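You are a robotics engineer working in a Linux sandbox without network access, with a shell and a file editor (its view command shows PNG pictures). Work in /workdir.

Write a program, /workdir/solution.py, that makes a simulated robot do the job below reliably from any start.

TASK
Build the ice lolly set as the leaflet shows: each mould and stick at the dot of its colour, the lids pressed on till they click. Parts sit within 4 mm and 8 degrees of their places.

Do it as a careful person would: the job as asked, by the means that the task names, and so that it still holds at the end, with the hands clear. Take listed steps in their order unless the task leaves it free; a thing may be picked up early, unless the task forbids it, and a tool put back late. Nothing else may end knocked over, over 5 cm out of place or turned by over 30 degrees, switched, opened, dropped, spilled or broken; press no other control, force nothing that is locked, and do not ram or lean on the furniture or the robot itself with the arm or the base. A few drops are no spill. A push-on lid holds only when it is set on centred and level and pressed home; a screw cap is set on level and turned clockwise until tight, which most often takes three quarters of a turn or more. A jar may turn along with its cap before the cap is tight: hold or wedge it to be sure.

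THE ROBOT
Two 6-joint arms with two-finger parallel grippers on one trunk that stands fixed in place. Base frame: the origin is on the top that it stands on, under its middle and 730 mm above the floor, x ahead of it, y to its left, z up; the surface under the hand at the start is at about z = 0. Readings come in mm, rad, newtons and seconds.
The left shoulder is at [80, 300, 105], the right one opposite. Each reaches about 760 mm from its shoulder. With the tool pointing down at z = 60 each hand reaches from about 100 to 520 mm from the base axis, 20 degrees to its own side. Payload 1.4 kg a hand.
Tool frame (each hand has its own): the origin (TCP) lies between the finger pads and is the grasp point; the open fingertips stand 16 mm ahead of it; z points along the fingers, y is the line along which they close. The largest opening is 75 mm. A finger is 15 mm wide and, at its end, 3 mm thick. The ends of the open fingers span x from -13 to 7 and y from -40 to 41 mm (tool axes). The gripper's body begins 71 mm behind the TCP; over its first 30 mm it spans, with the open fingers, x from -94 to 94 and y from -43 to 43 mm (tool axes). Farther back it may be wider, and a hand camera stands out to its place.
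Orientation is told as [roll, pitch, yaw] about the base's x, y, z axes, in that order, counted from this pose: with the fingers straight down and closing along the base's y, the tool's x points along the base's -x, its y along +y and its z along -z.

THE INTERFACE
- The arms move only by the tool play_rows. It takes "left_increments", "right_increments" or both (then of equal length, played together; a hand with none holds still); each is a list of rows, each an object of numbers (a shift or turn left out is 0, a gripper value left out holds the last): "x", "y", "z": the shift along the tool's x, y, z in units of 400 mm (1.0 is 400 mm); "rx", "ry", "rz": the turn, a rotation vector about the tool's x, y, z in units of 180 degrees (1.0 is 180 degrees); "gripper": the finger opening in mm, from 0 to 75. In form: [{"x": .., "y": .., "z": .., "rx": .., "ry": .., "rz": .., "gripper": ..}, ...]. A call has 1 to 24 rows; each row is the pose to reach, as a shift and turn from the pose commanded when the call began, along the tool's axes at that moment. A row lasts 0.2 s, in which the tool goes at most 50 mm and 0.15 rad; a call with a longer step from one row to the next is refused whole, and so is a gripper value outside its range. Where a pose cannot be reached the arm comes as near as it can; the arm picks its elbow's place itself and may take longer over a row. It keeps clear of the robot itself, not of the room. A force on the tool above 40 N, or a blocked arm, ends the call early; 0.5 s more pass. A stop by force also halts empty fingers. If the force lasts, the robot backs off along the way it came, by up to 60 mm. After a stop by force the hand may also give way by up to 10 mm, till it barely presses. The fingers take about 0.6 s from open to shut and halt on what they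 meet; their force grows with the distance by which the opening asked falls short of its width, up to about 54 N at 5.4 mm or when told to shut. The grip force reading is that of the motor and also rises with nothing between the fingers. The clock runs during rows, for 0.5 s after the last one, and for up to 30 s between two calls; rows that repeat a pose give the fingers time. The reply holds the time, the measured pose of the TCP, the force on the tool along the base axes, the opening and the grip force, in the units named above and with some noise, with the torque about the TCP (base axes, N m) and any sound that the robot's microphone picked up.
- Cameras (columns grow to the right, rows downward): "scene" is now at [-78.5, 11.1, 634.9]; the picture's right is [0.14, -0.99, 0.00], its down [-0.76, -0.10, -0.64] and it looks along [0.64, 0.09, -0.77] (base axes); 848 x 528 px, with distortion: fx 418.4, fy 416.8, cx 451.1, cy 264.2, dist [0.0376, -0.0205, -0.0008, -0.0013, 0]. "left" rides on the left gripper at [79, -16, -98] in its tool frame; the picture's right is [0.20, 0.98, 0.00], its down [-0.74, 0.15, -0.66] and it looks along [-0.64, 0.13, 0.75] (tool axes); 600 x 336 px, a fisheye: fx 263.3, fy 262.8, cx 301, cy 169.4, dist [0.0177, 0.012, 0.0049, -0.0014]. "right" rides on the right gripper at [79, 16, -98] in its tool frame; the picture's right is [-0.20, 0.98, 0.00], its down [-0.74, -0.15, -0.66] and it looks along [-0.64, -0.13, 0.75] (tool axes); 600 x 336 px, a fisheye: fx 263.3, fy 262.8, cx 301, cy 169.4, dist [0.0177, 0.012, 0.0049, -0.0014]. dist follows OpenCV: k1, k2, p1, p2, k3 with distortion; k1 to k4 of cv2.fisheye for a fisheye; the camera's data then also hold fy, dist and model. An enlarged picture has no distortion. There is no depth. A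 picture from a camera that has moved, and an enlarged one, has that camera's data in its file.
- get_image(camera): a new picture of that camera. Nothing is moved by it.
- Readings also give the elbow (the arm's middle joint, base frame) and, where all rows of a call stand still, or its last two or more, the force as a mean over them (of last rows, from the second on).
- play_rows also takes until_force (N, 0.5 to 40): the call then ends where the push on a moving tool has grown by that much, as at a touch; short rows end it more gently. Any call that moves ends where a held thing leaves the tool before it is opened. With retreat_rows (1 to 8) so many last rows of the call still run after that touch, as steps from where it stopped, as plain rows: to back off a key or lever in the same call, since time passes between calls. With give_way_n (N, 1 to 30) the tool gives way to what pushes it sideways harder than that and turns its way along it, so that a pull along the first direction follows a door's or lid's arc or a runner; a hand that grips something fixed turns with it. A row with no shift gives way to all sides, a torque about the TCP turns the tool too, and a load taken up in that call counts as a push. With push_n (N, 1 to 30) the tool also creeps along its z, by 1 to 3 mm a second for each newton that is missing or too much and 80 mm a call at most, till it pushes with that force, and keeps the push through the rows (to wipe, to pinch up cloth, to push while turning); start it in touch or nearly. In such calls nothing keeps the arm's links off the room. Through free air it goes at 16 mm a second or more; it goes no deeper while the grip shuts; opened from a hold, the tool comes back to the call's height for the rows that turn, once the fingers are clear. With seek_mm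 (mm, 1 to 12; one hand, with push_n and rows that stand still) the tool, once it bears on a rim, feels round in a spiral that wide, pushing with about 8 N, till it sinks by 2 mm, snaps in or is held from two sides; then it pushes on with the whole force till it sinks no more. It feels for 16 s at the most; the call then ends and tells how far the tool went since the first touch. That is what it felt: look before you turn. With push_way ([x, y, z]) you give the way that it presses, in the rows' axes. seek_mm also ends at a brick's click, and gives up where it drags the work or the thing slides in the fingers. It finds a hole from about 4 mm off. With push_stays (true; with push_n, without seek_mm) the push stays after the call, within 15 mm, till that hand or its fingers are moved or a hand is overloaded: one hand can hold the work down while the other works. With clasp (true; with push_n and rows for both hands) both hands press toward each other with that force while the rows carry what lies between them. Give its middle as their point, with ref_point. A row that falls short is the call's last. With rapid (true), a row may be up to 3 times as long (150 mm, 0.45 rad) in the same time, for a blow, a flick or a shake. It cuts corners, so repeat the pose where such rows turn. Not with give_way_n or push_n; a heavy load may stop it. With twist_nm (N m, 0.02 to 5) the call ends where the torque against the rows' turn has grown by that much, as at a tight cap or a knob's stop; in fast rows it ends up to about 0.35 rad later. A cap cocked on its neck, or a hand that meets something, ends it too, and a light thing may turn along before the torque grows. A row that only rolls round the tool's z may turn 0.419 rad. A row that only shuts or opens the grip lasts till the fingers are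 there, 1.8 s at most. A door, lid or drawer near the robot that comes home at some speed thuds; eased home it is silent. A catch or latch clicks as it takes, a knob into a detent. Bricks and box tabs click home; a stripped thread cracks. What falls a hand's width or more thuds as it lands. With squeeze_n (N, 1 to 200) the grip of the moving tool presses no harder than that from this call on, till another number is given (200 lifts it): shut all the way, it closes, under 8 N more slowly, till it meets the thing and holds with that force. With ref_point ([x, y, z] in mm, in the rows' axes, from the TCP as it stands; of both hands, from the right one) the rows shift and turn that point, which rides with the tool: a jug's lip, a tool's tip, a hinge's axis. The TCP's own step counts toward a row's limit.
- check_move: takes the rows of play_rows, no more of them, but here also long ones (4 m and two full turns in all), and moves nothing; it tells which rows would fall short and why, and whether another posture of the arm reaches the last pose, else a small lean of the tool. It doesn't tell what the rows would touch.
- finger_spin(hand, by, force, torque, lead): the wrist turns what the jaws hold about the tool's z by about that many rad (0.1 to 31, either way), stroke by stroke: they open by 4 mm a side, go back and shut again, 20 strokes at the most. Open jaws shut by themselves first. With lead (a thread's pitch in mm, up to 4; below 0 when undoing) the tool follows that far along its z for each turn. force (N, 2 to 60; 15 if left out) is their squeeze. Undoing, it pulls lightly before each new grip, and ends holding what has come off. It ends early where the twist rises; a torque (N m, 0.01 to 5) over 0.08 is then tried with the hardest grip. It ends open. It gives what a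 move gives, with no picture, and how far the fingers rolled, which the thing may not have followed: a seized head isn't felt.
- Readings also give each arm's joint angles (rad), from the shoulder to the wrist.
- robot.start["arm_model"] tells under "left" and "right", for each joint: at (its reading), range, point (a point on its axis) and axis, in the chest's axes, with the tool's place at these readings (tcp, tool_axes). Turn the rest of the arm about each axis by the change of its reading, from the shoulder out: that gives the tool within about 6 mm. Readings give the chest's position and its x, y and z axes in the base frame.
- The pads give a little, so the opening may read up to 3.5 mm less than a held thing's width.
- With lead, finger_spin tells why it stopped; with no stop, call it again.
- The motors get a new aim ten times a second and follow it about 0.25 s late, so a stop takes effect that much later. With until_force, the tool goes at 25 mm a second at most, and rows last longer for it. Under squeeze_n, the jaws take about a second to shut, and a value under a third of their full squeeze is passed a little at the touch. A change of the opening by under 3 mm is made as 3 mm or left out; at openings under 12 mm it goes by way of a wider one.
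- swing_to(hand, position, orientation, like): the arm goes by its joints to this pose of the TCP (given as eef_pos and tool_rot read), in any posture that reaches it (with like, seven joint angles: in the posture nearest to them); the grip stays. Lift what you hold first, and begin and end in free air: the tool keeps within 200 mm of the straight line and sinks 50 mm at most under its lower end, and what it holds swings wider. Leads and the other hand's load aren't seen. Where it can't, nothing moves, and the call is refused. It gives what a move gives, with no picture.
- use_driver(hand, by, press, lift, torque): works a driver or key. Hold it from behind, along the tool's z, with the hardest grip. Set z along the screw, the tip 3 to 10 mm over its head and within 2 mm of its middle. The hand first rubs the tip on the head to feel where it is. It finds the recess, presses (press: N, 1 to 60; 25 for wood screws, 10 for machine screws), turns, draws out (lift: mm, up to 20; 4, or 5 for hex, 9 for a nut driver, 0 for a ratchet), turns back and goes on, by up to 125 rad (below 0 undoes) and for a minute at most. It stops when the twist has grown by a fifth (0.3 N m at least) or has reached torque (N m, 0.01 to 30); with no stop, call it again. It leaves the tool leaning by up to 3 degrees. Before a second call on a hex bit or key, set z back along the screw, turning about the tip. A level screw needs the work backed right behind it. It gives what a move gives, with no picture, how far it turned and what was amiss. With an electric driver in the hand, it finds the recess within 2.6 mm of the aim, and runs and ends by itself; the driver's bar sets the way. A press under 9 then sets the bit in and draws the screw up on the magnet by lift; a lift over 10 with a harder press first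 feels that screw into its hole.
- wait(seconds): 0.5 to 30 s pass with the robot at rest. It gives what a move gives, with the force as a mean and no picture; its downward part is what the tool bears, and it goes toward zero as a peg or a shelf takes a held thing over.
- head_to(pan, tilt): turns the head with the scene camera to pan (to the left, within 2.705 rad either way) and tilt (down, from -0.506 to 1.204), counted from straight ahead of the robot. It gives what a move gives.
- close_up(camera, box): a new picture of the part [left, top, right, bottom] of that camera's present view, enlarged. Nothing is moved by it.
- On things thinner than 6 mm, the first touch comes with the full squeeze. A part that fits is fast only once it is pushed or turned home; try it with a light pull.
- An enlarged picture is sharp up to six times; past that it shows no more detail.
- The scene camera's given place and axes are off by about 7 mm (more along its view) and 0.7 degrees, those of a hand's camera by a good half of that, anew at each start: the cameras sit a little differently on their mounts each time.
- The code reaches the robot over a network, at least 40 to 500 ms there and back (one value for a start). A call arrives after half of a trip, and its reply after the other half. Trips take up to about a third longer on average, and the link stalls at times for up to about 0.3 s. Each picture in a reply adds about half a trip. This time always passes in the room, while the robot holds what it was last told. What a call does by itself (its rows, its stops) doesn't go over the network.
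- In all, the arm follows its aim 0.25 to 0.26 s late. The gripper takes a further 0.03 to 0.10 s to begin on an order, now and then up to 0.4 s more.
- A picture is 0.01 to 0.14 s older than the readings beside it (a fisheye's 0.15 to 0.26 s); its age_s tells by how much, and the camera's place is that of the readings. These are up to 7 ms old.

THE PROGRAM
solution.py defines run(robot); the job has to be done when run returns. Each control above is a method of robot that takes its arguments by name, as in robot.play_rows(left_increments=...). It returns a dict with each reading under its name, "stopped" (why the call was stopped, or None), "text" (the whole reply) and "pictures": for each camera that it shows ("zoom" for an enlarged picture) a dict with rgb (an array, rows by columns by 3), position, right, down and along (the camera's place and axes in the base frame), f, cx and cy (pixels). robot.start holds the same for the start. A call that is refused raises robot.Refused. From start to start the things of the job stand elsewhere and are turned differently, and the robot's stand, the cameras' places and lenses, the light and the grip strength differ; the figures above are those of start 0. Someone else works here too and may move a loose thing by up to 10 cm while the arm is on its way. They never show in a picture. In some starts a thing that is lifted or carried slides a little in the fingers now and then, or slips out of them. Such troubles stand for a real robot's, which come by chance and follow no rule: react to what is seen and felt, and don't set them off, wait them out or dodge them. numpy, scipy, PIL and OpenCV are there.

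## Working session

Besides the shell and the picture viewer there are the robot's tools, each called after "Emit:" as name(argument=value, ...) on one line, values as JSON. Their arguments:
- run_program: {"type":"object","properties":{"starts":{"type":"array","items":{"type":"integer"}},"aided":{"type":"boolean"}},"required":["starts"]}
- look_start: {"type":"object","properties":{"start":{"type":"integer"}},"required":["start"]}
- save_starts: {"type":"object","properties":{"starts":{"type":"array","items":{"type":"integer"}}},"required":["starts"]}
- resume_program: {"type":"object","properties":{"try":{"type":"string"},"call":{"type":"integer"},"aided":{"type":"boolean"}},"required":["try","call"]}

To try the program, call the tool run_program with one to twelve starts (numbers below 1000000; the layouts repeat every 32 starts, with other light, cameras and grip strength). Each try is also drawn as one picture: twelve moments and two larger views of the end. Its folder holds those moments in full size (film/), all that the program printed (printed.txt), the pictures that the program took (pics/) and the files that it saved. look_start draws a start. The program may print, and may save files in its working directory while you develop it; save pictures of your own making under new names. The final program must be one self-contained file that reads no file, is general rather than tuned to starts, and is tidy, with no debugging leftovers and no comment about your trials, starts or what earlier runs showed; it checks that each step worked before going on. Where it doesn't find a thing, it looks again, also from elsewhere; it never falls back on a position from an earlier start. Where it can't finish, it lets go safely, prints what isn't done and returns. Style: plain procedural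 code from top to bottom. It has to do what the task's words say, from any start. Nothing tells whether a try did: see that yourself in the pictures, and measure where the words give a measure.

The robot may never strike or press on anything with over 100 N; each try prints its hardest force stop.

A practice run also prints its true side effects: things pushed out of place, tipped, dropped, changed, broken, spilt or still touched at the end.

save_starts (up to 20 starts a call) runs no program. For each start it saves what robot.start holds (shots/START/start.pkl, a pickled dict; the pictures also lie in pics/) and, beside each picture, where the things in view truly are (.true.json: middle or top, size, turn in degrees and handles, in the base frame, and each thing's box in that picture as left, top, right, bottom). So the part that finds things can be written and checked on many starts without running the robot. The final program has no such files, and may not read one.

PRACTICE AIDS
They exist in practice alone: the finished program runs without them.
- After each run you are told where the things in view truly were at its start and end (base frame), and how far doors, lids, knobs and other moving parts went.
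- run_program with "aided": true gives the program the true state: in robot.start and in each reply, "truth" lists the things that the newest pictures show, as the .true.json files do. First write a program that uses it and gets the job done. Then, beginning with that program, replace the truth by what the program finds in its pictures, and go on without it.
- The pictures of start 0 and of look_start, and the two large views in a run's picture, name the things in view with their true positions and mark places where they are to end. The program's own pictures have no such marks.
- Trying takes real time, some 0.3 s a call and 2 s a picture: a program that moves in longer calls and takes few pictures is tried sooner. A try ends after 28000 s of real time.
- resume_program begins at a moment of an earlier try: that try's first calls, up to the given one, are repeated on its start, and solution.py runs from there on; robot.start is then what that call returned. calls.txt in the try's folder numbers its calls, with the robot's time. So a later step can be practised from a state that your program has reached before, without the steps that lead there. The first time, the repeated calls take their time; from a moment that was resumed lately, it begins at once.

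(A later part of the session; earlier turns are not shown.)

```bash
cd /workdir; cat dev/debug.py dev/b.sh dev/inc.sh dev/emu.py dev/ed.py dev/v.py; cp -r src src_bak4
```

```text
# ======== development hooks
import pickle as _pk, os as _os, time as _tm, copy as _cp, traceback as _tb, json as _js
np.set_printoptions(precision=1, suppress=True, linewidth=200)
_CFG = _js.loads('''CFGTEXT''')
_LOG = open('log.txt', 'w', buffering=1)
_G = Record(n=0, t=0, job=None, t0=_tm.time(), k=0, pics=[])
_print = print
def _p(*a): _print(f'[{_G.n} {_G.t:.0f}s {_tm.time()-_G.t0:.0f}r]', *a, file=_LOG)
class _Robot:
    def __init__(s, r): s.r = r; s.start = r.start; s.Refused = r.Refused
    def __getattr__(s, name):
        f = getattr(s.r, name)
        def call(**k):
            out = f(**k); _G.n += 1; _G.t = out.get('t', _G.t); _G.last = out
            if name in ('close_up', 'get_image'): _G.pics = _G.pics[-1:] + [out['pictures']]
            if name == 'play_rows':
                extra = [l for l in out['text'].split('\n') if not l.startswith(('left_', 'right_', 't:', 'chest', 'head'))]
                extra = [l for l in extra if l.strip() and not l.startswith(('stops so far', 'hardest'))]
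                if 'heard' in out['text'] and _CFG.get('keys'): _p(list(out))
                extra = [l for l in extra if 'joints allow' not in l]
                if (extra and _CFG.get('text')) or out['stopped'] or any(w in out['text'] for w in ('sound', 'short', 'click', 'thud', 'leant', 'heard')): _p('   TEXT', extra)
            return out
        return call
def _say(t): return f"{t.colour} {t.kind} {middle_of(t)} yaw {np.degrees(heading(t.T[:3,1]))-90:.1f} tilt {np.degrees(np.arccos(np.clip(t.T[2,2],-1,1))):.1f} m {getattr(t,'match',0):.2f}/{getattr(t,'seen',0):.0f}"
def _six(v): return np.r_[v[:3], np.degrees(v[3:])]
def _overlay(view, things, scene):
    im = (255 * np.clip(view.image / np.percentile(view.image, 99.5), 0, 1) ** .75).astype(np.uint8)[..., ::-1].copy()
    for t in things:
        for u, v in edge_points(view, t, scene, 6).uv: cv2.circle(im, (int(u * 16), int(v * 16)), 13, (255, 0, 255) if t.colour != 'purple' else (0, 255, 0), -1, cv2.LINE_AA, 4)
    return cv2.resize(im, (im.shape[1] * 500 // im.shape[0], 500), interpolation=cv2.INTER_AREA)
def _shot(views, things, scene, tag):
    _os.makedirs('dbg', exist_ok=True)
    cv2.imwrite(f'dbg/{_G.n:04d}_{tag}.jpg', np.hstack([_overlay(v, things, scene) for v in views]), [1, 88])
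def _wrap(name):
    def deco(new):
        old = globals()[name]; globals()[name] = lambda *a, **k: new(old, *a, **k)
    return deco
def _slim(v):
    v = _cp.copy(v); v.image = np.float16(v.image); return v
@_wrap('look')
def _(old, job, arm, points, targets, freedoms, *a):
    T0, g0 = arm.T, arm.grasp
    pre = _pk.dumps((_bare(job), arm.hand, points, targets, freedoms, a)) if _CFG.get('keep') else 0
    views = old(job, arm, points, targets, freedoms, *a)
    who = _tb.extract_stack()[-3].name
    _p('  look', who, 'hand', _six(offset(pose(T0[:3, 3]), arm.T @ inv(T0))), '|', *[_six(f.moved) for f in freedoms], '|', *[f'{t.kind} {t.match:.2f}/{t.seen:.0f}' for t in targets])
    _shot(views, targets, everything(job), who)
    if _CFG.get('keep'): _pk.dump((pre, _G.pics[-2:], who), open(f'dbg/{_G.n:04d}.pkl', 'wb'))
    return views
@_wrap('find_stand')
def _(old, job):
    T = job.base.T; r = old(job); _p('  stand', _six(offset(T, job.base.T @ inv(T))), f'{job.base.match:.2f}'); return r
@_wrap('fit_arm')
def _(old, job, arm, s):
    before = _six(offset(job.base.T, s[-1][1] @ inv(arm.T @ arm.mount))); old(job, arm, s)
    _p('  cal', arm.hand, len(s), f'm {job.base.match:.2f} pred', before, 'after', _six(offset(job.base.T, s[-1][1] @ inv(arm.T @ arm.mount))))
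@_wrap('calibrate')
def _(old, job, arm):
    if _CFG.get('survey'):
        _save(job, 'job_0.pkl'); v = wide_view(job, 'scene'); _shot([v], job.parts + [job.base], everything(job), 'survey'); raise SystemError('done')
    r = old(job, arm); _p('calibrated', arm.hand, 'zero', np.degrees(arm.zero), 'mount', _six(offset(np.eye(4), inv(arm.told_mount) @ arm.mount)), 'stand', _six(offset(job.base.T, arm.stand))); return r
@_wrap('settle')
def _(old, job, arm, T, *a):
    n = _G.n; left = old(job, arm, T, *a)
    _p('    settle', a, 'x', _G.n - n, f'z {T[2,3]:.1f} left', left, f'{np.degrees(gap_between(arm.T,T)[1]):.1f}deg F', np.array(_G.last[arm.hand + '_force'])); return left
@_wrap('reach')
def _(old, job, arm, T, *a, **k):
    P = arm.T[:3, 3]; old(job, arm, T, *a, **k)
    if _CFG.get('reach'): _p('      reach', T[:3, 3] - P, 'err', T[:3, 3] - arm.T[:3, 3], f'{np.degrees(gap_between(arm.T,T)[1]):.1f}deg bias', np.round(np.degrees(arm.bias) * 100))
@_wrap('route')
def _(old, job, arm, *a):
    way, gaps = old(job, arm, *a); _p('    route', arm.hand, len(way), f'gaps {gaps[0]:.0f} {gaps.min():.0f} {gaps[-1]:.0f}', way[-1]); return way, gaps
@_wrap('set_fingers')
def _(old, job, arm, *a):
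    old(job, arm, *a); _p('    fingers', *a, '->', arm.opening, _G.last[arm.hand + '_grip_force'])
@_wrap('press')
def _(old, job, arm, f):
    z = arm.T[:3, 3].copy(); old(job, arm, f); _p('    press', f, 'moved', arm.T[:3, 3] - z, 'high', arm.held and round(arm.held.T[2, 3] - 81, 1), 'clicks', job.clicks)
@_wrap('survey')
def _(old, job, *a):
    n = len(job.parts); old(job, *a)
    _p('survey', a, 'missing', [(c, missing(job, c)) for c in WANTED if missing(job, c)])
    for t in job.parts[n:]: _p('   ', _say(t))
@_wrap('choose')
def _(old, job, seats):
    plan = old(job, seats)
    if hasattr(plan, 'shift'): _p('PLAN DRAG', _say(plan.item), plan.arm.hand, plan.cost, plan.shift[:2, 3], (plan.item.T @ plan.touch)[:3, 2] * 100); return plan
    T = plan.item.T @ plan.grip.coming
    _p('PLAN', _say(plan.item), 'x', plan.x, plan.arm.hand, f'cost {plan.cost:.1f} skew {np.degrees(gap_between(plan.grip.tool, plan.grip.coming)[1]):.0f} tilt {np.degrees(np.arccos(-T[2,2])):.0f}', [f'{g.width:.0f} {g.tool[:3, 3]} {g.tool[:3, 2]}' for g in [plan.grip] + ([plan.second] if plan.meeting is not None else [])], 'meet' if plan.meeting is not None else '')
    return plan
@_wrap('place')
def _(old, job, arm, x):
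    item = arm.held
    try: old(job, arm, x)
    finally: _p('PLACED' if item.seat is not None else 'FAILED', _say(item), 'off', carry(inv(drawn_pose(job, item.kind, x)), middle_of(item)) - item.shape.middle)
def print(*a): _p('PRINT', *a); _print(*a)
@_wrap('forget')
def _(old, job, item):
    _p('FORGET', _tb.extract_stack()[-3].name, _say(item)); old(job, item)
def _bare(job):
    j = _cp.copy(job); j.robot = None; j.lenses = {c: Record(lens=v.lens, image=np.zeros(v.image.shape[:2] + (0,))) for c, v in job.lenses.items()}
    return j
def _save(job, name): _pk.dump(_bare(job), open(name, 'wb'))
@_wrap('take_stock')
def _(old, job):
    _G.job = job; _save(job, f'job_{_G.n}.pkl')
    if (empty_seats(job) or [[0]])[0][0] == _CFG.get('until') or _G.k >= _CFG.get('seats', 99): raise SystemError('done')
    _G.k += 1; old(job)
def _load(name):
    job = _pk.load(open(name, 'rb'))
    for t in job.room + everything(job): t.shape = SHAPES[t.kind]; t.__dict__.setdefault('shifts', 0)
    for a in job.arms.values(): a.__dict__.setdefault('astray', False)
    if hasattr(job, 'scene_fix'): job.scene_mount = inv(inv(job.scene_fix) @ job.scene_T) @ job.scene_T
    return job
_run = run
def run(robot):
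    robot = _Robot(robot)
    try:
        if _CFG.get('resume'):
            job = _load(_CFG['resume']); job.robot = robot; _G.n = int(_CFG['resume'].split('_')[-1][:-4])
            if _CFG.get('exp'): exec(open(_CFG['exp']).read(), globals()); experiment(job)
            else: build(job); finish(job)
        else: _run(robot)
    except SystemError: pass
    except Exception: print(_tb.format_exc()[-700:])
    finally:
        _p('END', _tb.format_exc()[-1500:])
        if _G.job: print('seated', sum(t.seat is not None for t in _G.job.parts), 'calls', _G.n, f'real {_tm.time()-_G.t0:.0f}')
#!/bin/bash
cd /workdir; echo "${1:-{\}}" > dev/cfg.json; python3 - <<'P'
import glob,ast
s=''.join(open(f).read() for f in sorted(glob.glob('src/p*.py')))+open('dev/debug.py').read().replace('CFGTEXT',open('dev/cfg.json').read().strip())
ast.parse(s); open('solution.py','w').write(s)
P
cat dev/cfg.json
#!/bin/bash
# incidents of a run with context
for d in /workdir/runs/$1*; do echo "=== $d"; grep -B${2:-3} -A${3:-1} "Trying again\|Giving up\|not yet clear\|Traceback" $d/log.txt | cut -c1-${4:-230}; done
import pickle,numpy as np,cv2,sys,time,os,json
os.system('cat /workdir/src/p*.py > /workdir/dev/lib.py') if not os.environ.get('NOBUILD') else 0
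import lib as S, mont
np.set_printoptions(precision=1,suppress=True,linewidth=170)
class Emu:
    def __init__(s,run):
        s.L=pickle.load(open(run+'/log.pkl','rb')); s.start=s.L[0]['start']; s.wide=s.L[1]['pic']; s.tiles=[l['pic'] for l in s.L[4:]]; s.n=0
    def get_image(s,camera): return dict(pictures={camera:s.wide})
    def close_up(s,camera,box):
        s.n+=1; v=S.Record(lens=s.wide,T=np.eye(4)); r=S.sight_line(v,np.array([box[:2],box[2:]],float)); r=r[:,:2]/r[:,2:]
        f=min(848/(r[1,0]-r[0,0]),527/(r[1,1]-r[0,1])); c=np.array([424,263.5])-f*r.mean(0)
        u,w=np.meshgrid(np.arange(848.),np.arange(527.)); P=np.stack([(u-c[0])/f,(w-c[1])/f,u*0+1],-1)
        uv=S.project(v,P).astype(np.float32); out=ref=cv2.remap(s.wide['rgb'],uv[...,0],uv[...,1],cv2.INTER_CUBIC); best=np.zeros(u.shape)
        for t in s.tiles:
            uv=S.project(S.Record(lens=t),P).astype(np.float32); m=np.minimum(np.minimum(uv[...,0],846-uv[...,0]),np.minimum(uv[...,1],525-uv[...,1]))
            if (m>best).any():
                im=cv2.remap(t['rgb'],uv[...,0],uv[...,1],cv2.INTER_CUBIC); g=ref[m>0].mean()/im[m>0].mean()
                out=np.where((m>best)[...,None],np.clip(im*g,0,255),out); best=np.maximum(m,best)
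        return dict(pictures=dict(zoom=dict({k:s.wide[k] for k in('position','right','down','along')},rgb=out.astype(np.uint8),f=f,cx=c[0],cy=c[1])))
def newjob(e):
    job=S.Record(robot=e,arms={h:S.new_arm(e.start,h) for h in S.SIDE},white={},lenses={},scene_mount=np.eye(4),parts=[],fixtures=[],room=[S.thing('table',T=np.eye(4)),S.thing('trunk',T=np.eye(4))])
    for h,a in job.arms.items(): S.note_tool(a,S.read_tool(e.L[1]['r'],h))
    return job
def overlay(view,things,scale=1,scene=None):
    im=cv2.resize((255*np.clip(view.image/np.percentile(view.image,99.5),0,1)**.75).astype(np.uint8)[...,::-1],None,fx=scale,fy=scale,interpolation=cv2.INTER_CUBIC)
    for t in things:
        if len(t.shape.edges): P=S.edge_points(view,t,[x for x in scene or things if x.kind not in('wall','table','trunk')],3).uv
        else:
            for o in S.outlines(view,t) if t.kind not in('wall','table','trunk') else []: cv2.polylines(im,[np.int32(o*scale)],True,(255,255,0),1)
            P=S.pixels(view,S.carry(t.T,np.outer(np.arange(-600,600,10),S.Y))) if t.kind=='wall' else []
        for u,v in P: cv2.circle(im,(int(((u+.5)*scale-.5)*16),int(((v+.5)*scale-.5)*16)),10,(0,0,255),-1,cv2.LINE_AA,4)
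    return im
def tilt(t): return np.degrees(np.arccos(np.clip(t.T[2,2],-1,1)))
def say(t): return f"{t.colour} {t.kind} {S.middle_of(t)} yaw {np.degrees(S.heading(t.T[:3,1]))-90:.0f} tilt {tilt(t):.0f} m {getattr(t,'match',0):.2f} seen {getattr(t,'seen',0):.0f}"
import glob
def load_look(run,n):
    pre,pics,who=pickle.load(open(glob.glob(f'/workdir/runs/{run}*/dbg/{n:04d}.pkl')[0],'rb'))
    job,hand,points,targets,freedoms,a=pickle.loads(pre)
    for t in job.room+S.everything(job): t.shape=S.SHAPES[t.kind]
    it=iter(pics); job.robot=S.Record(close_up=lambda **k:dict(pictures=next(it)),get_image=lambda **k:dict(pictures=next(it)))
    return job,job.arms[hand],points,targets,freedoms,a
def read_pic(f):
    p=json.load(open(f[:-3]+'json')); p={k:(np.array(v) if isinstance(v,list) else v) for k,v in p.items()}; p['rgb']=cv2.imread(f)[...,::-1].copy(); return p
def load_job(run,n):
    job=pickle.load(open(glob.glob(f'/workdir/runs/{run}*/job_{n}.pkl')[0],'rb'))
    for t in job.room+S.everything(job): t.shape=S.SHAPES[t.kind]
    return job
def why_not(job,item,hand,skew=S.UPRIGHT,top=12):
    arm=job.arms[hand]; g=S.grips_of(item.kind); tools=item.T@g.tools@skew
    ang=S.link_angles(arm,tools); room=S.joint_room(ang-arm.zero); rows=[]
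    ok=np.flatnonzero((room>0.04)&(tools[:,2,2]<=0))
    obs=S.obstacles(job,item)
    for k in ok:
        parts=S.arm_parts(arm,arm.fix@S.link_poses(ang[k],hand),g.widths[k]+S.SPARE)[:5]
        G=np.array([[S.clearance(S.balls_of(p),[o]) for o in obs]+[4*S.clearance(S.balls_of(p),[item])-2] for p in parts])
        i,j=np.unravel_index(G.argmin(),G.shape)
        rows.append((G.min(),f"{parts[i].kind} vs {(obs+[item])[j].colour} {(obs+[item])[j].kind}",g.widths[k],g.tools[k][:3,3],np.round(tools[k][:3,2],2),np.round(ang[k],2),G.min(1)))
    rows.sort(key=lambda r:-r[0])
    print(len(ok),'reachable')
    for r in rows[:top]: print(f'{r[0]:.1f}',*r[1:])
import glob,re
def rep(old,new,count=1):
    hits=[f for f in sorted(glob.glob('/workdir/src/p*.py'))+['/workdir/dev/debug.py'] if old in open(f).read()]
    assert len(hits)==1,(old[:60],hits)
    s=open(hits[0]).read(); assert count!=1 or s.count(old)==1,(old[:60],s.count(old))
    open(hits[0],'w').write(s.replace(old,new))
def fn(text):
    """replace the top-level function named in the LAST def of text by text"""
    name=re.findall(r'^def (\w+)\(',text,re.M)[-1]
    for f in sorted(glob.glob('/workdir/src/p*.py')):
        s=open(f).read(); m=re.search(r'^def '+name+r'\(.*?(?=^\S|\Z)',s,re.M|re.S)
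        if m:
            open(f,'w').write(s[:m.start()]+text.strip('\n')+'\n\n\n'+s[m.end():]); return
    raise KeyError(name)
def drop(name):
    for f in sorted(glob.glob('/workdir/src/p*.py')):
        s=open(f).read(); m=re.search(r'^def '+name+r'\(.*?(?=^\S|\Z)',s,re.M|re.S)
        if m: open(f,'w').write(s[:m.start()]+s[m.end():]); return
    raise KeyError(name)
import sys,glob,cv2,mont
d=glob.glob(f'/workdir/runs/{sys.argv[1]}*')[0]
f=[glob.glob(f'{d}/dbg/{int(n):04d}_*.jpg')[0] for n in sys.argv[2].split(',')]
mont.mont([cv2.imread(x) for x in f],int(sys.argv[3]) if len(sys.argv)>3 else 2,'/workdir/tmp/a.png',int(sys.argv[4]) if len(sys.argv)>4 else 950,[x.split('/')[-1] for x in f])
```

```bash
cd /workdir; grep -n "PLAN\|PRINT\|PLACED\|FAILED\|FORGET" runs/043_start69/log.txt | cut -c1-220 | sed -n 1,70p
```

```text
62:[82 124s 101r] PLAN blue frame [ 376.9 -336.4   43. ] yaw -3.2 tilt 0.0 m 0.98/158 x -132 right cost 1.5 skew 0 tilt 43 ['56 [-6.4  0.  45.9] [ 0.7  0.  -0.7]'] 
81:[115 153s 128r] PLACED blue frame [388.2 108.5  45.7] yaw 83.8 tilt 0.6 m 0.95/221 off [-0.5 -0.2 -0.3]
82:[116 153s 130r] PLAN blue frame [ 441.9 -340.8   43. ] yaw -183.5 tilt 0.0 m 0.98/158 x 132 right cost 1.1 skew 0 tilt 22 ['56 [ 3.7  0.  45.9] [-0.4  0.  -0.9]'] 
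100:[144 178s 153r] PLACED blue frame [ 353.9 -153.3   45.7] yaw -97.0 tilt 0.3 m 0.94/197 off [-0.4  0.1 -0.3]
101:[145 178s 154r] PLAN blue deck [ 352.5 -238.3   24. ] yaw -3.7 tilt 0.0 m 0.77/1375 x 0 right cost 1.7 skew 0 tilt 32 ['17 [ 0.  -7.  10.5] [ 0.   0.5 -0.9]'] 
120:[179 207s 182r] PLACED blue deck [371.3 -22.6  65.2] yaw -97.5 tilt 0.1 m 0.96/2153 off [-0.1  0.5  0.2]
121:[180 207s 183r] PLAN purple mould [215.8 344.5  37.5] yaw -188.2 tilt 0.0 m 0.95/162 x 60 left cost 3.8 skew 0 tilt 31 ['22 [ 0.   6.8 75.4] [ 0.  -0.5 -0.9]'] 
142:[213 241s 214r] PLACED purple mould [362.9 -82.6  49.9] yaw 82.9 tilt 0.3 m 0.90/309 off [0.2 0.  0.4]
143:[214 241s 216r] PLAN yellow mould [440.2 363.7  46.5] yaw -0.1 tilt 0.0 m 1.00/170 x 20 left cost 3.7 skew 0 tilt 41 ['22 [ 0.  -9.2 75.6] [ 0.   0.7 -0.8]'] 
163:[250 274s 245r] PLACED yellow mould [368.5 -43.   49.9] yaw -97.2 tilt 0.1 m 0.88/204 off [0.3 0.3 0.4]
164:[251 274s 247r] PLAN red mould [332.2 364.9  46.5] yaw 0.3 tilt 0.0 m 0.98/170 x -20 left cost 2.9 skew 0 tilt 34 ['22 [ 0.  -8.1 76.3] [ 0.   0.6 -0.8]'] 
186:[292 313s 284r] PLACED red mould [371.3  -3.4  50.4] yaw -96.8 tilt 0.1 m 0.83/207 off [ 0.6 -2.   0.8]
187:[293 313s 285r] PLAN green mould [383.7 431.4  37.5] yaw -234.6 tilt 0.0 m 0.82/176 x -100 left cost 2.8 skew 0 tilt 24 ['40 [-2.8  0.  79.4] [ 0.4  0.  -0.9]'] 
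207:[325 346s 315r] PLACED green mould [383.2  75.2  49.8] yaw -97.3 tilt 0.3 m 0.90/205 off [ 1.2 -0.7  0.3]
208:[326 346s 318r] PLAN orange mould [515.7 432.5  19.5] yaw -168.5 tilt 86.0 m 0.94/211 x -60 left cost 6.4 skew 5 tilt 21 ['21 [ 0.   9.5 34.2] [ 0.  -1.   0.3]', '40 [-9.1  0.  76.9] [ 0.6  0.  -0.8]'] meet
238:[377 420s 374r] PLACED orange mould [378.9  36.7  49.7] yaw 82.3 tilt 0.3 m 0.78/193 off [ 0.  -0.   0.2]
239:[378 420s 375r] PLAN white lid [144.5 156.3   7.5] yaw 48.7 tilt 0.0 m 0.99/257 x 60 right cost 3.1 skew 0 tilt 20 ['48 [-6.  0. 21.] [ 0.3  0.  -0.9]'] 
259:[416 457s 410r] PLACED white lid [362.9 -82.9  89.1] yaw 83.4 tilt 0.0 m 0.85/214 off [ 0.5 -0.2  0.6]
260:[417 457s 411r] PLAN white lid [330.2 212.2  16.5] yaw -0.5 tilt 0.0 m 0.94/228 x 20 left cost 3.9 skew 0 tilt 36 ['48 [-8.5  0.  19. ] [ 0.6  0.  -0.8]'] 
281:[448 495s 449r] PLACED white lid [368.6 -43.7  89.3] yaw -97.9 tilt 0.1 m 0.89/223 off [ 1.  -1.6  0.8]
282:[449 495s 450r] PLAN white lid [384.3 211.6  16.5] yaw -0.4 tilt 0.0 m 0.95/227 x -20 left cost 3.1 skew 0 tilt 24 ['48 [-7.1  0.  21.4] [ 0.4  0.  -0.9]'] 
302:[478 527s 483r] PLACED white lid [373.9  -3.7  88.4] yaw -98.1 tilt 1.2 m 0.91/207 off [ 0.7 -1.6 -0.1]
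303:[479 527s 484r] PLAN white lid [438.3 211.3  16.5] yaw -0.3 tilt 0.0 m 0.93/225 x -60 left cost 3.1 skew 0 tilt 17 ['48 [-5.4  0.  21.6] [ 0.3  0.  -1. ]'] 
323:[511 560s 518r] PLACED white lid [379.8  36.6  88.3] yaw -98.5 tilt 0.5 m 0.97/218 off [ 0.2 -1.1 -0.2]
324:[512 560s 519r] PLAN white lid [481.9 120.5   7.5] yaw -201.5 tilt 0.0 m 0.98/212 x -100 left cost 3.3 skew 0 tilt 15 ['48 [ 4.8  0.  21.1] [-0.3  0.  -1. ]'] 
344:[544 592s 552r] PLACED white lid [384.7  75.3  88.9] yaw 81.7 tilt 0.1 m 0.98/216 off [1.1 0.7 0.3]
345:[545 592s 553r] PLAN purple stick [277.8 290.6  58. ] yaw -0.4 tilt 0.0 m 0.93/146 x 60 right cost 3.9 skew 0 tilt 64 ['10 [ 0.  -8.9 83.2] [ 0.   0.9 -0.4]'] 
355:[561 618s 584r] FAILED purple stick [374.  -34.9 183.4] yaw -95.2 tilt 13.3 m 0.54/228 off [-44.3   6.7  98.4]
356:[561 618s 584r] PRINT Trying again: the stand is not to be seen
363:[575 647s 627r] FORGET leave purple stick [165.1 -32.   49. ] yaw -52.1 tilt 0.4 m 0.03/329
364:[576 647s 627r] FORGET forget_the_gone yellow stick [385.9 289.8  58. ] yaw -0.4 tilt 0.0 m 0.98/136
365:[576 647s 627r] FORGET forget_the_gone red stick [493.9 288.9  58. ] yaw -0.4 tilt 0.0 m 0.98/155
366:[576 647s 628r] FORGET forget_the_gone green stick [438.2 289.3  58. ] yaw -0.4 tilt 0.0 m 1.00/136
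368:[579 651s 632r] PRINT Trying again: the stand is not to be seen
369:[583 653s 636r] PRINT Trying again: the stand is not to be seen
370:[587 655s 640r] PRINT Trying again: the stand is not to be seen
371:[591 657s 643r] PRINT Trying again: the stand is not to be seen
372:[595 659s 647r] PRINT Trying again: the stand is not to be seen
373:[599 661s 651r] PRINT Trying again: the stand is not to be seen
374:[603 663s 655r] PRINT Trying again: the stand is not to be seen
375:[607 665s 658r] PRINT Giving up: the stand is not to be seen
376:[608 668s 659r] PRINT Not in place: orange stick, pink filler, purple stick (not found), yellow stick (not found), red stick (not found), green stick (not found)
379:[608 668s 659r] PRINT seated 13 calls 608 real 659
```

```bash
cd /workdir; grep -n "PLAN\|PRINT\|PLACED\|FAILED\|FORGET" runs/043_start71/log.txt | cut -c1-220 | sed -n 1,90p
```

```text
62:[83 141s 116r] PLAN blue frame [ 405.9 -309.5   43. ] yaw 6.6 tilt 0.0 m 1.00/144 x -132 right cost 2.2 skew 0 tilt 43 ['56 [-6.4  0.  45.9] [ 0.7  0.  -0.7]'] 
80:[112 173s 147r] PLACED blue frame [408.9 141.3  45.7] yaw -266.8 tilt 0.6 m 0.94/222 off [-0.6 -0.1 -0.3]
81:[113 173s 148r] PLAN blue frame [ 470.7 -302.5   43. ] yaw 6.7 tilt 0.0 m 0.98/147 x 132 right cost 1.2 skew 0 tilt 19 ['56 [-3.8  0.  46.9] [ 0.3  0.  -0.9]'] 
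99:[145 209s 181r] PLACED blue frame [ 417.4 -122.9   45.5] yaw -268.1 tilt 0.3 m 0.90/198 off [-0.4 -0.1 -0.5]
100:[146 209s 182r] PLAN blue deck [ 364.5 -216.7   24. ] yaw 6.3 tilt 0.0 m 0.88/1343 x 0 right cost 1.8 skew 0 tilt 22 ['17 [ 0.  -6.8 14.2] [ 0.   0.4 -0.9]'] 
119:[181 246s 213r] PLACED blue deck [413.8   8.4  64.7] yaw -88.3 tilt 0.1 m 0.98/2111 off [ 0.3  0.4 -0.3]
120:[182 246s 215r] PLAN yellow mould [428.  370.1  46.5] yaw 2.3 tilt 0.0 m 1.00/167 x 20 left cost 2.6 skew 0 tilt 32 ['40 [-7.5  0.  76.4] [ 0.5  0.  -0.9]'] 
141:[221 292s 252r] PLACED yellow mould [414.2 -11.2  49.7] yaw -89.0 tilt 0.3 m 0.85/281 off [-0.1 -0.   0.2]
142:[222 292s 254r] PLAN red mould [310.5 416.5  37.5] yaw -184.4 tilt 0.0 m 1.00/176 x -20 left cost 2.6 skew 0 tilt 23 ['22 [ 0.   6.7 78.5] [ 0.  -0.4 -0.9]'] 
164:[262 338s 293r] PLACED red mould [413.1  27.2  50.3] yaw -268.4 tilt 0.2 m 0.87/243 off [1.3 0.4 0.8]
165:[263 338s 294r] PLAN orange mould [566.4 379.7  37.5] yaw -193.3 tilt 0.0 m 1.00/181 x -60 left cost 3.1 skew 0 tilt 30 ['40 [ 7.6  0.  77.2] [-0.5  0.  -0.9]'] 
185:[297 375s 327r] PLACED orange mould [412.4  68.   49.8] yaw -268.4 tilt 0.1 m 0.86/278 off [0.7 0.9 0.3]
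186:[298 375s 329r] PLAN purple mould [236.1 412.6  37.5] yaw -212.5 tilt 0.0 m 0.80/195 x 60 left cost 4.4 skew 0 tilt 35 ['22 [ 0.   8.5 76.8] [ 0.  -0.6 -0.8]'] 
206:[329 413s 362r] PLACED purple mould [415.4 -52.   49.6] yaw -268.4 tilt 0.5 m 0.89/282 off [ 0.7 -1.5  0.1]
207:[330 413s 365r] PLAN green mould [389.6 470.6  37.5] yaw 38.9 tilt 0.0 m 0.92/195 x -100 left cost 6.3 skew 19 tilt 50 ['22 [  0.  -10.   74.4] [ 0.   0.7 -0.7]'] 
238:[391 487s 439r] PLACED green mould [410.9 107.2  49.8] yaw -88.5 tilt 0.4 m 0.88/169 off [1.5 0.4 0.3]
239:[392 487s 440r] PLAN white lid [325.2 213.6  16.5] yaw 2.2 tilt 0.0 m 0.96/230 x 60 left cost 3.8 skew 0 tilt 33 ['48 [-7.7  0.  18.9] [ 0.5  0.  -0.8]'] 
259:[434 537s 485r] PLACED white lid [415.1 -52.   88.3] yaw -88.4 tilt 0.6 m 0.95/273 off [ 0.7 -2.5 -0.2]
260:[435 537s 487r] PLAN white lid [379.2 215.7  16.5] yaw 2.3 tilt 0.0 m 0.96/230 x 20 left cost 3.4 skew 0 tilt 30 ['48 [-7.8  0.  19.9] [ 0.5  0.  -0.9]'] 
280:[470 584s 531r] PLACED white lid [414.4 -12.6  89.1] yaw -88.8 tilt 0.2 m 0.90/203 off [ 1.3 -1.9  0.6]
281:[471 584s 533r] PLAN white lid [433.3 217.8  16.5] yaw 2.4 tilt 0.0 m 0.94/227 x -20 left cost 3.1 skew 0 tilt 26 ['48 [-7.1  0.  20.8] [ 0.4  0.  -0.9]'] 
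302:[503 634s 585r] FAILED white lid [421.3  24.9  90.5] yaw -89.0 tilt 2.3 m 0.63/146 off [3.9 6.3 2. ]
303:[503 634s 585r] PRINT Trying again: the left arm was stopped: stopped in row 22 (left hand): the arm was blocked; the commanded pose is now the measured one
317:[533 664s 618r] PLACED white lid [413.2  27.6  88.8] yaw -88.7 tilt 1.0 m 0.88/223 off [ 1.1 -1.6  0.3]
318:[534 664s 620r] PLAN white lid [569.7 280.7   7.5] yaw -25.1 tilt 0.0 m 0.98/219 x -100 left cost 5.2 skew 0 tilt 21 ['28 [ 0.  -5.6 19.6] [ 0.   0.4 -0.9]'] 
338:[567 708s 658r] PLACED white lid [411.3 107.   88.2] yaw -87.6 tilt 4.4 m 0.78/162 off [ 1.9  0.5 -0.3]
339:[568 708s 662r] PLAN white lid [227.3 230.4  13.9] yaw -11.4 tilt 147.8 m 0.83/239 x -60 left cost 9.2 skew 17 tilt 15 ['28 [ 0.   2.1 -1.6] [ 0. -0.  1.]', '48 [ 5.9  0.  15.1] [-0.6  0.  -0.8]'] meet
368:[617 793s 742r] FAILED white lid [414.7  68.   88.6] yaw -87.7 tilt 0.7 m 0.63/153 off [0.7 1.1 0.1]
369:[617 793s 742r] PRINT Trying again: the right arm was stopped: stopped in row 24 (right hand): the arm was blocked (hand on something outside); the commanded pose is now the measured one
376:[631 814s 764r] FORGET leave white lid [207.1   8.1   7.4] yaw -63.2 tilt 5.7 m 0.57/428
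381:[638 820s 779r] PLAN white lid [208.9   8.5   7.5] yaw -243.0 tilt 180.0 m 0.79/234 x -60 right cost 6.6 skew 0 tilt 8 ['28 [ 0.   0.2 -2.5] [0.  0.1 1. ]', '48 [-4.   0.  15.4] [ 0.4  0.  -0.9]'] meet
393:[655 854s 803r] PRINT Trying again: the left camera does not make out the white lid
402:[671 878s 825r] PRINT Trying again: the hands are in each other's way
435:[757 976s 911r] FAILED white lid [414.1  66.4 117.6] yaw -88.2 tilt 0.7 m 0.80/128 off [ 2.2  0.4 29. ]
436:[757 976s 911r] PRINT Trying again: the white lid does not go in
443:[772 995s 930r] PLAN white lid [239.4 -22.2  12.8] yaw -43.3 tilt 0.7 m 0.98/451 x -60 left cost 2.1 skew 0 tilt 21 ['48 [-5.4  0.  18.8] [ 0.4  0.  -0.9]'] 
471:[847 1070s 992r] FAILED white lid [413.5  66.7 114.1] yaw -88.1 tilt 0.2 m 0.84/119 off [ 1.9 -0.2 25.5]
472:[847 1070s 992r] PRINT Trying again: the white lid does not go in
494:[907 1126s 1043r] FAILED white lid [413.8  66.6 116. ] yaw -88.4 tilt 0.5 m 0.84/114 off [ 2.   0.1 27.5]
495:[907 1126s 1043r] PRINT Trying again: the white lid does not go in
515:[950 1168s 1087r] PLACED white lid [412.4  67.6  88.4] yaw -88.2 tilt 0.8 m 0.90/225 off [ 1.  -1.4 -0.1]
516:[951 1168s 1088r] PLAN purple stick [269.  289.5  58. ] yaw 2.3 tilt 0.0 m 0.98/149 x 60 right cost 3.5 skew 0 tilt 54 ['10 [ 0.  -9.5 85.4] [ 0.   0.8 -0.6]'] 
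537:[985 1212s 1122r] PLACED purple stick [417.9 -53.5  84.6] yaw -89.4 tilt 0.2 m 0.80/116 off [ 2.1  0.7 -0.5]
538:[986 1212s 1123r] PLAN yellow stick [377.3 293.9  58. ] yaw 2.3 tilt 0.0 m 0.93/146 x 20 left cost 1.7 skew 0 tilt 41 ['24 [-7.5  0.  86.5] [ 0.7  0.  -0.8]'] 
559:[1024 1256s 1157r] PLACED yellow stick [414.5 -13.2  85.5] yaw -86.9 tilt 1.3 m 0.86/162 off [1.9 0.4 0.5]
560:[1025 1256s 1158r] PLAN red stick [485.3 298.   58. ] yaw 2.3 tilt 0.0 m 0.96/152 x -20 left cost 2.0 skew 0 tilt 38 ['24 [-7.6  0.  87.5] [ 0.6  0.  -0.8]'] 
580:[1060 1295s 1192r] PLACED red stick [413.7  26.7  85.3] yaw -86.7 tilt 1.6 m 0.81/160 off [2.1 0.7 0.3]
581:[1061 1295s 1194r] PLAN orange stick [323.  291.6  58. ] yaw 2.3 tilt 0.0 m 0.98/149 x -60 left cost 1.9 skew 0 tilt 36 ['24 [-7.   0.  87.4] [ 0.6  0.  -0.8]'] 
601:[1095 1334s 1230r] PLACED orange stick [412.8  67.3  85.2] yaw -86.2 tilt 1.3 m 0.84/156 off [1.3 1.4 0.2]
602:[1096 1334s 1232r] PLAN green stick [429.5 295.8  58. ] yaw 2.3 tilt 0.0 m 0.98/143 x -100 left cost 2.1 skew 0 tilt 48 ['24 [-7.4  0.  85. ] [ 0.7  0.  -0.7]'] 
622:[1133 1377s 1267r] PLACED green stick [410.9 106.5  85. ] yaw -86.9 tilt 0.7 m 0.82/179 off [ 2.1  0.8 -0. ]
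623:[1134 1377s 1269r] PLAN pink filler [ 351.3 -338.4   41. ] yaw 1.2 tilt 0.0 m 0.83/206 x 102 right cost 1.3 skew 0 tilt 25 ['38 [ 0.   4.6 63. ] [ 0.  -0.4 -0.9]'] 
644:[1167 1420s 1298r] PLACED pink filler [418.2 -95.7  65.8] yaw -187.9 tilt 1.2 m 0.85/238 off [ 2.2 -0.8 -0.2]
646:[1170 1427s 1301r] PRINT The set is built.
649:[1170 1427s 1301r] PRINT seated 19 calls 1170 real 1301
```

```bash
cd /workdir; sed -n 345,356p runs/043_start69/log.txt | cut -c1-250; ls runs/043_start69/dbg | sed -n '/054[6-9]\|055/p'; cd dev; python3 v.py 043_start69 $(ls ../runs/043_start69/dbg | sed -n '/054[6-9]\|055/p' | cut -c1-4 | paste -sd,) 1 1400
```

```text
[545 592s 553r] PLAN purple stick [277.8 290.6  58. ] yaw -0.4 tilt 0.0 m 0.93/146 x 60 right cost 3.9 skew 0 tilt 64 ['10 [ 0.  -8.9 83.2] [ 0.   0.9 -0.4]'] 
[545 592s 553r]     route left 49 gaps 33 33 80 [ 0.  -0.6  1.2  1.4  0.   0. ]
[546 597s 555r]     route right 85 gaps 75 25 25 [1.1 0.7 1.1 0.2 0.4 0.2]
[549 605s 558r]     settle (3, 2) x 1 z 129.2 left [-0.5  1.1  1.7] 0.3deg F [1.3 1.9 2.4]
[551 605s 560r]   look come_to hand [-2.5  1.8 -0.1  0.  -0.1  0.1] | [-1.4 -0.6  0.2 -0.4  1.8 -7.9] | stick 0.91/261
[552 606s 561r]     settle (1.5, 3) x 1 z 116.4 left [-1.2  0.6  0.9] 0.3deg F [ 1.   0.5 -0.7]
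[553 608s 561r]     settle (1.1, 4) x 1 z 92.4 left [-0.1  0.2  1.7] 0.3deg F [ 0.4 -0.2  1.4]
[554 609s 562r]     fingers 0 45 -> 9.4 49.7
[557 611s 566r]   look see_held hand [-0.4 -1.4 -2.1 -0.  -0.1  0.1] | [-1.7  0.4  1.   3.6  0.8  1.7] | stick 0.52/335
[557 611s 566r]     route right 63 gaps -2 -2 21 [ 0.9 -0.1  1.9  0.5 -0.9 -0.7]
[561 618s 584r] FAILED purple stick [374.  -34.9 183.4] yaw -95.2 tilt 13.3 m 0.54/228 off [-44.3   6.7  98.4]
[561 618s 584r] PRINT Trying again: the stand is not to be seen
0551_come_to.jpg
0557_see_held.jpg
```

View /workdir/tmp/a.png

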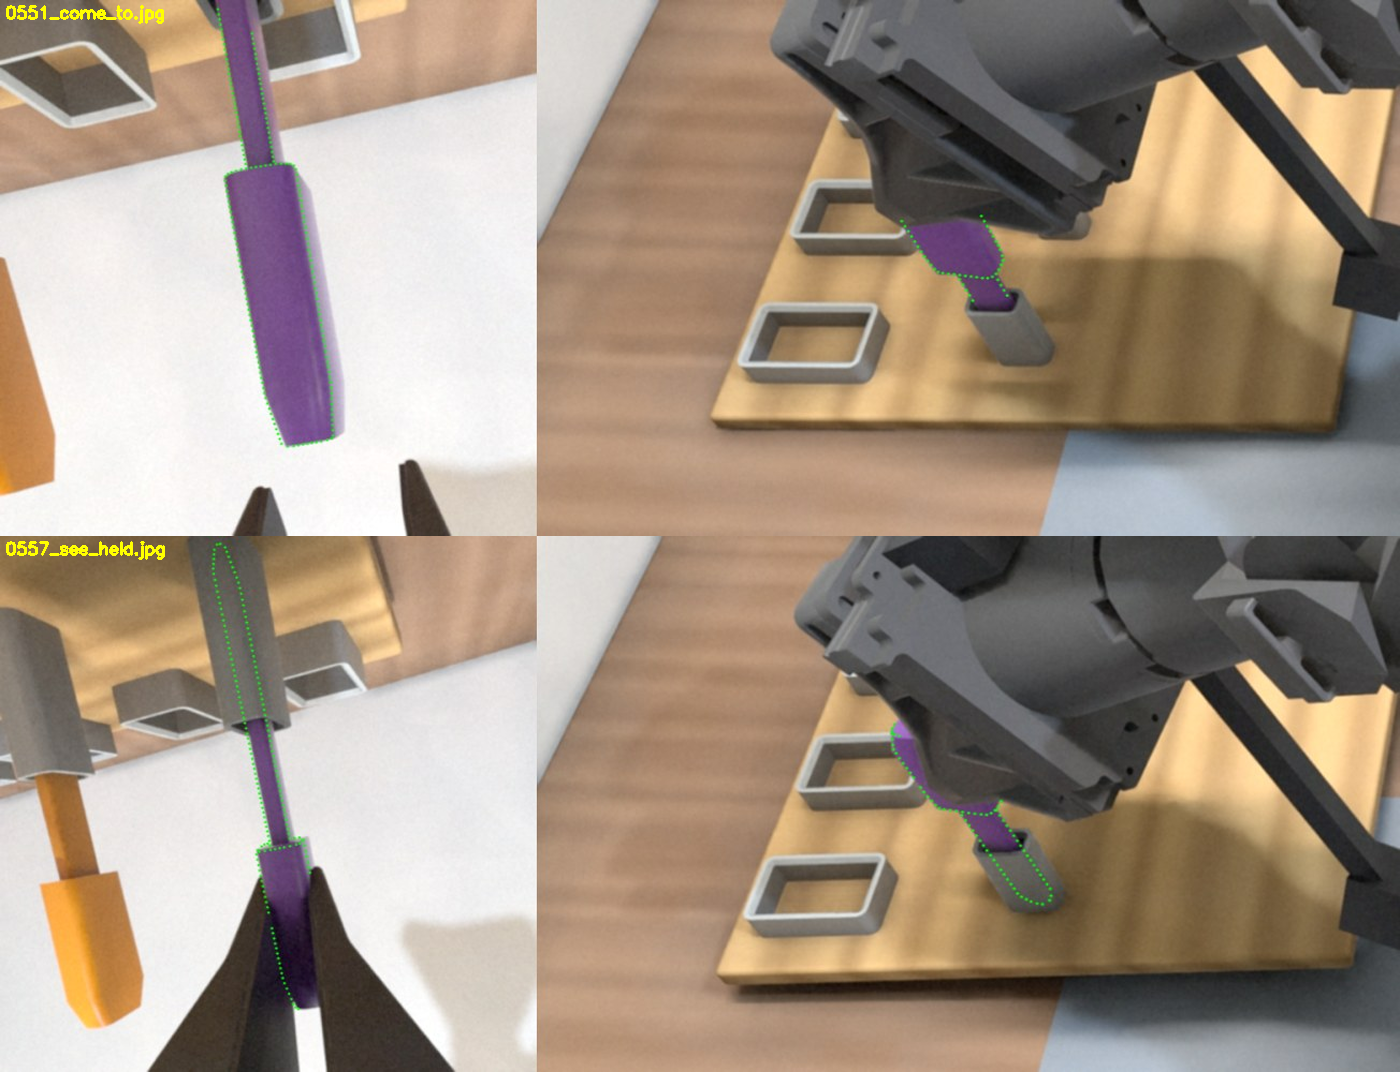

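```bash
cd /workdir; ls runs/043_start69/pics | head -30; ls runs/043_start69/*.pkl; cat dev/mont.py; cat dev/d7.py | head -50; grep -h "see_held" runs/043*/log.txt runs/036*/log.txt | sed 's/.*| //' | awk '{split($2,a,"/"); print $1, a[1], a[2]}' | sort | awk '{k=$1; s[k]=s[k]" "$2"/"$3} END{for(k in s) print k, s[k]}'
```

```text
000_left.json
000_left.png
000_right.json
000_right.png
000_scene.json
000_scene.png
006_scene.json
006_scene.png
007_zoom.json
007_zoom.png
009_scene.json
009_scene.png
010_scene.json
010_scene.png
011_zoom.json
011_zoom.png
012_zoom.json
012_zoom.png
013_zoom.json
013_zoom.png
014_zoom.json
014_zoom.png
015_zoom.json
015_zoom.png
016_zoom.json
016_zoom.png
017_zoom.json
017_zoom.png
019_zoom.json
019_zoom.png
runs/043_start69/job_115.pkl
runs/043_start69/job_144.pkl
runs/043_start69/job_179.pkl
runs/043_start69/job_213.pkl
runs/043_start69/job_250.pkl
runs/043_start69/job_292.pkl
runs/043_start69/job_325.pkl
runs/043_start69/job_377.pkl
runs/043_start69/job_416.pkl
runs/043_start69/job_448.pkl
runs/043_start69/job_478.pkl
runs/043_start69/job_511.pkl
runs/043_start69/job_544.pkl
runs/043_start69/job_575.pkl
runs/043_start69/job_580.pkl
runs/043_start69/job_584.pkl
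runs/043_start69/job_588.pkl
runs/043_start69/job_592.pkl
runs/043_start69/job_596.pkl
runs/043_start69/job_600.pkl
runs/043_start69/job_604.pkl
runs/043_start69/job_81.pkl
import sys,cv2,numpy as np,pickle
def mont(ims,cols,out,w=None,labels=None):
    w=w or max(i.shape[1] for i in ims)
    ims=[cv2.resize(i,(w,int(i.shape[0]*w/i.shape[1])),interpolation=cv2.INTER_AREA if w<i.shape[1] else cv2.INTER_CUBIC) for i in ims]
    if labels:
        for i,l in zip(ims,labels): cv2.putText(i,str(l),(5,18),0,0.55,(0,255,255),2)
    rows=[]
    for k in range(0,len(ims),cols):
        r=ims[k:k+cols]; h=max(i.shape[0] for i in r)
        row=np.zeros((h,w*cols,3),np.uint8)
        for j,i in enumerate(r): row[:i.shape[0],j*w:(j+1)*w]=i
        rows.append(row)
    cv2.imwrite(out,np.vstack(rows))
def bright(rgb):
    a=rgb.astype(float); g=np.percentile(a.max(2),99)
    return (255*np.clip(a/g,0,1)**0.75).astype(np.uint8)[...,::-1].copy()
if __name__=='__main__':
    L=pickle.load(open(sys.argv[1]+'/log.pkl','rb')); idx=[int(i) for i in sys.argv[2].split(',')] if sys.argv[2]!='all' else range(len(L))
    mont([bright(L[i]['pic']['rgb']) for i in idx],int(sys.argv[3]),'/workdir/tmp/a.png',int(sys.argv[4]) if len(sys.argv)>4 else None,[f"{i} {L[i]['tag']}" for i in idx])
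from d3 import *
def runof(k): return sorted(glob.glob(f'/workdir/runs/03[1-4]_start{k+32}'))[-1]
def replay(k):
    old=load(k); pics=sorted(glob.glob(runof(k)+'/pics/*.png')); P=[read_pic(f) for f in pics if 'scene' in f or 'zoom' in f]
    e=Emu.__new__(Emu); e.n=0; e.wide=[p for p in P if 'dist' in p][-1]
    e.tiles=[p for p in P if 'dist' not in p and np.allclose(p['along'],e.wide['along'],atol=0.01)]
    job=S.Record(robot=e,arms=old.arms,white={},lenses={},scene_mount=np.eye(4),parts=[],fixtures=[],room=old.room[:2],random=old.random,failures=0,clicks=0)
    S.find_base(job); view=S.wide_view(job,'scene'); S.find_room(job,view); S.survey(job,'scene'); S.find_trays(job,view)
    return job,old,view
if __name__=='__main__':
  for k in eval(sys.argv[1]):
    t0=time.time(); job,old,view=replay(k); tr=truth(k); b=[t for t in tr if t[0]=='base'][0]; eb=S.middle_of(job.base)-b[1]; s=''
    for t in job.parts:
        o=min((p for p in old.parts if (p.kind,p.colour)==(t.kind,t.colour)),key=lambda p:np.linalg.norm(S.middle_of(p)-S.middle_of(t)))
        c=[c for kind,c,_ in tr if kind==t.kind]; err=min((S.middle_of(t)-x-eb for x in c),key=np.linalg.norm) if c and t.kind!='lid' else np.zeros(3)
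        if not S.alike_poses(t.kind,t.T,o.T,16,9*S.DEG) or np.linalg.norm(S.lean_of(t))>0.02 or (11<np.linalg.norm(err)<35 or abs(err[2])>4 and np.linalg.norm(err)<35): s+=f'\n     {say(t)} err {err} WAS {say(o)[len(o.colour+o.kind)+2:]}'
    print(k,len(job.parts),f'{time.time()-t0:.0f}s',s,flush=True)
lid  0.19/35 0.50/157 0.57/153 0.58/169 0.59/114 0.60/127 0.62/172 0.64/108 0.67/142 0.71/171 0.73/152 0.73/164 0.73/189 0.73/253 0.73/255 0.74/325 0.75/101 0.75/323 0.76/151 0.76/202 0.76/253 0.76/361 0.77/151 0.77/156 0.78/173 0.78/174 0.78/187 0.78/225 0.78/322 0.79/144 0.80/154 0.80/222 0.80/258 0.81/161 0.81/188 0.81/192 0.81/202 0.81/254 0.82/126 0.82/224 0.82/242 0.82/293 0.82/346 0.82/353 0.83/122 0.83/126 0.83/203 0.83/289 0.83/295 0.83/307 0.84/218 0.84/225 0.84/291 0.85/123 0.85/218 0.85/229 0.86/245 0.86/284 0.86/289 0.87/273 0.89/338 0.90/216 0.91/294 0.91/302 0.91/324 0.92/302 0.92/303 0.93/288 0.94/235 0.94/295 0.94/338 0.95/177 0.95/253 0.95/285 0.95/293 0.95/319 0.96/295 0.96/301 0.96/305 0.97/163 0.97/326 0.98/331
mould  0.71/233 0.71/265 0.74/282 0.74/311 0.75/264 0.75/278 0.78/336 0.82/265 0.82/389 0.85/294 0.85/380 0.86/144 0.86/247 0.87/188 0.87/298 0.87/304 0.87/315 0.88/180 0.88/222 0.88/273 0.88/327 0.88/366 0.88/371 0.88/381 0.89/302 0.89/379 0.89/82 0.90/286 0.90/299 0.90/305 0.90/340 0.91/378 0.91/379 0.92/282 0.92/289 0.92/321 0.92/342 0.92/368 0.92/375 0.92/402 0.93/237 0.93/253 0.93/305 0.93/338 0.93/359 0.93/360 0.93/376 0.93/379 0.93/383 0.94/326 0.94/334 0.94/341 0.94/350 0.94/361 0.94/364 0.94/387 0.95/192 0.95/237 0.95/261 0.95/319 0.95/327 0.95/331 0.95/335 0.95/356 0.95/362 0.95/375 0.95/412 0.96/293 0.96/335 0.96/358 0.97/173 0.97/217 0.97/336 0.97/344 0.97/359 0.97/372 0.98/319 0.98/345 0.98/347
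frame  0.92/261 0.94/325 0.94/334 0.95/257 0.95/273 0.95/299 0.95/337 0.96/262 0.96/287 0.96/311 0.96/328 0.97/276 0.97/299 0.97/307 0.97/321 0.97/324 0.97/324 0.97/327 0.97/328 0.97/343 0.97/367 0.97/372 0.98/304 0.98/342
deck  0.91/1890 0.92/1863 0.93/1818 0.94/1875 0.94/1921 0.96/1879 0.97/1893 0.97/1897 0.98/1887 0.98/1978 0.99/1856 0.99/1861
filler  0.86/277 0.88/279 0.90/286 0.92/295 0.93/276 0.94/281 0.95/322 0.97/262 0.99/344 1.00/150
stick  0.44/199 0.52/335 0.55/44 0.60/42 0.78/308 0.80/326 0.81/170 0.81/187 0.84/344 0.85/303 0.85/336 0.85/344 0.86/300 0.87/285 0.87/297 0.87/331 0.88/328 0.89/299 0.89/321 0.89/334 0.90/305 0.90/313 0.90/322 0.90/336 0.91/309 0.91/322 0.92/287 0.92/288 0.92/291 0.92/319 0.93/288 0.93/293 0.93/298 0.93/301 0.93/306 0.93/308 0.93/311 0.93/318 0.93/325 0.93/331 0.94/288 0.94/294 0.94/318 0.94/320 0.95/288 0.95/290 0.95/298 0.96/260 0.96/294 0.96/310 0.96/329 0.97/253 0.97/303 1.00/293
```

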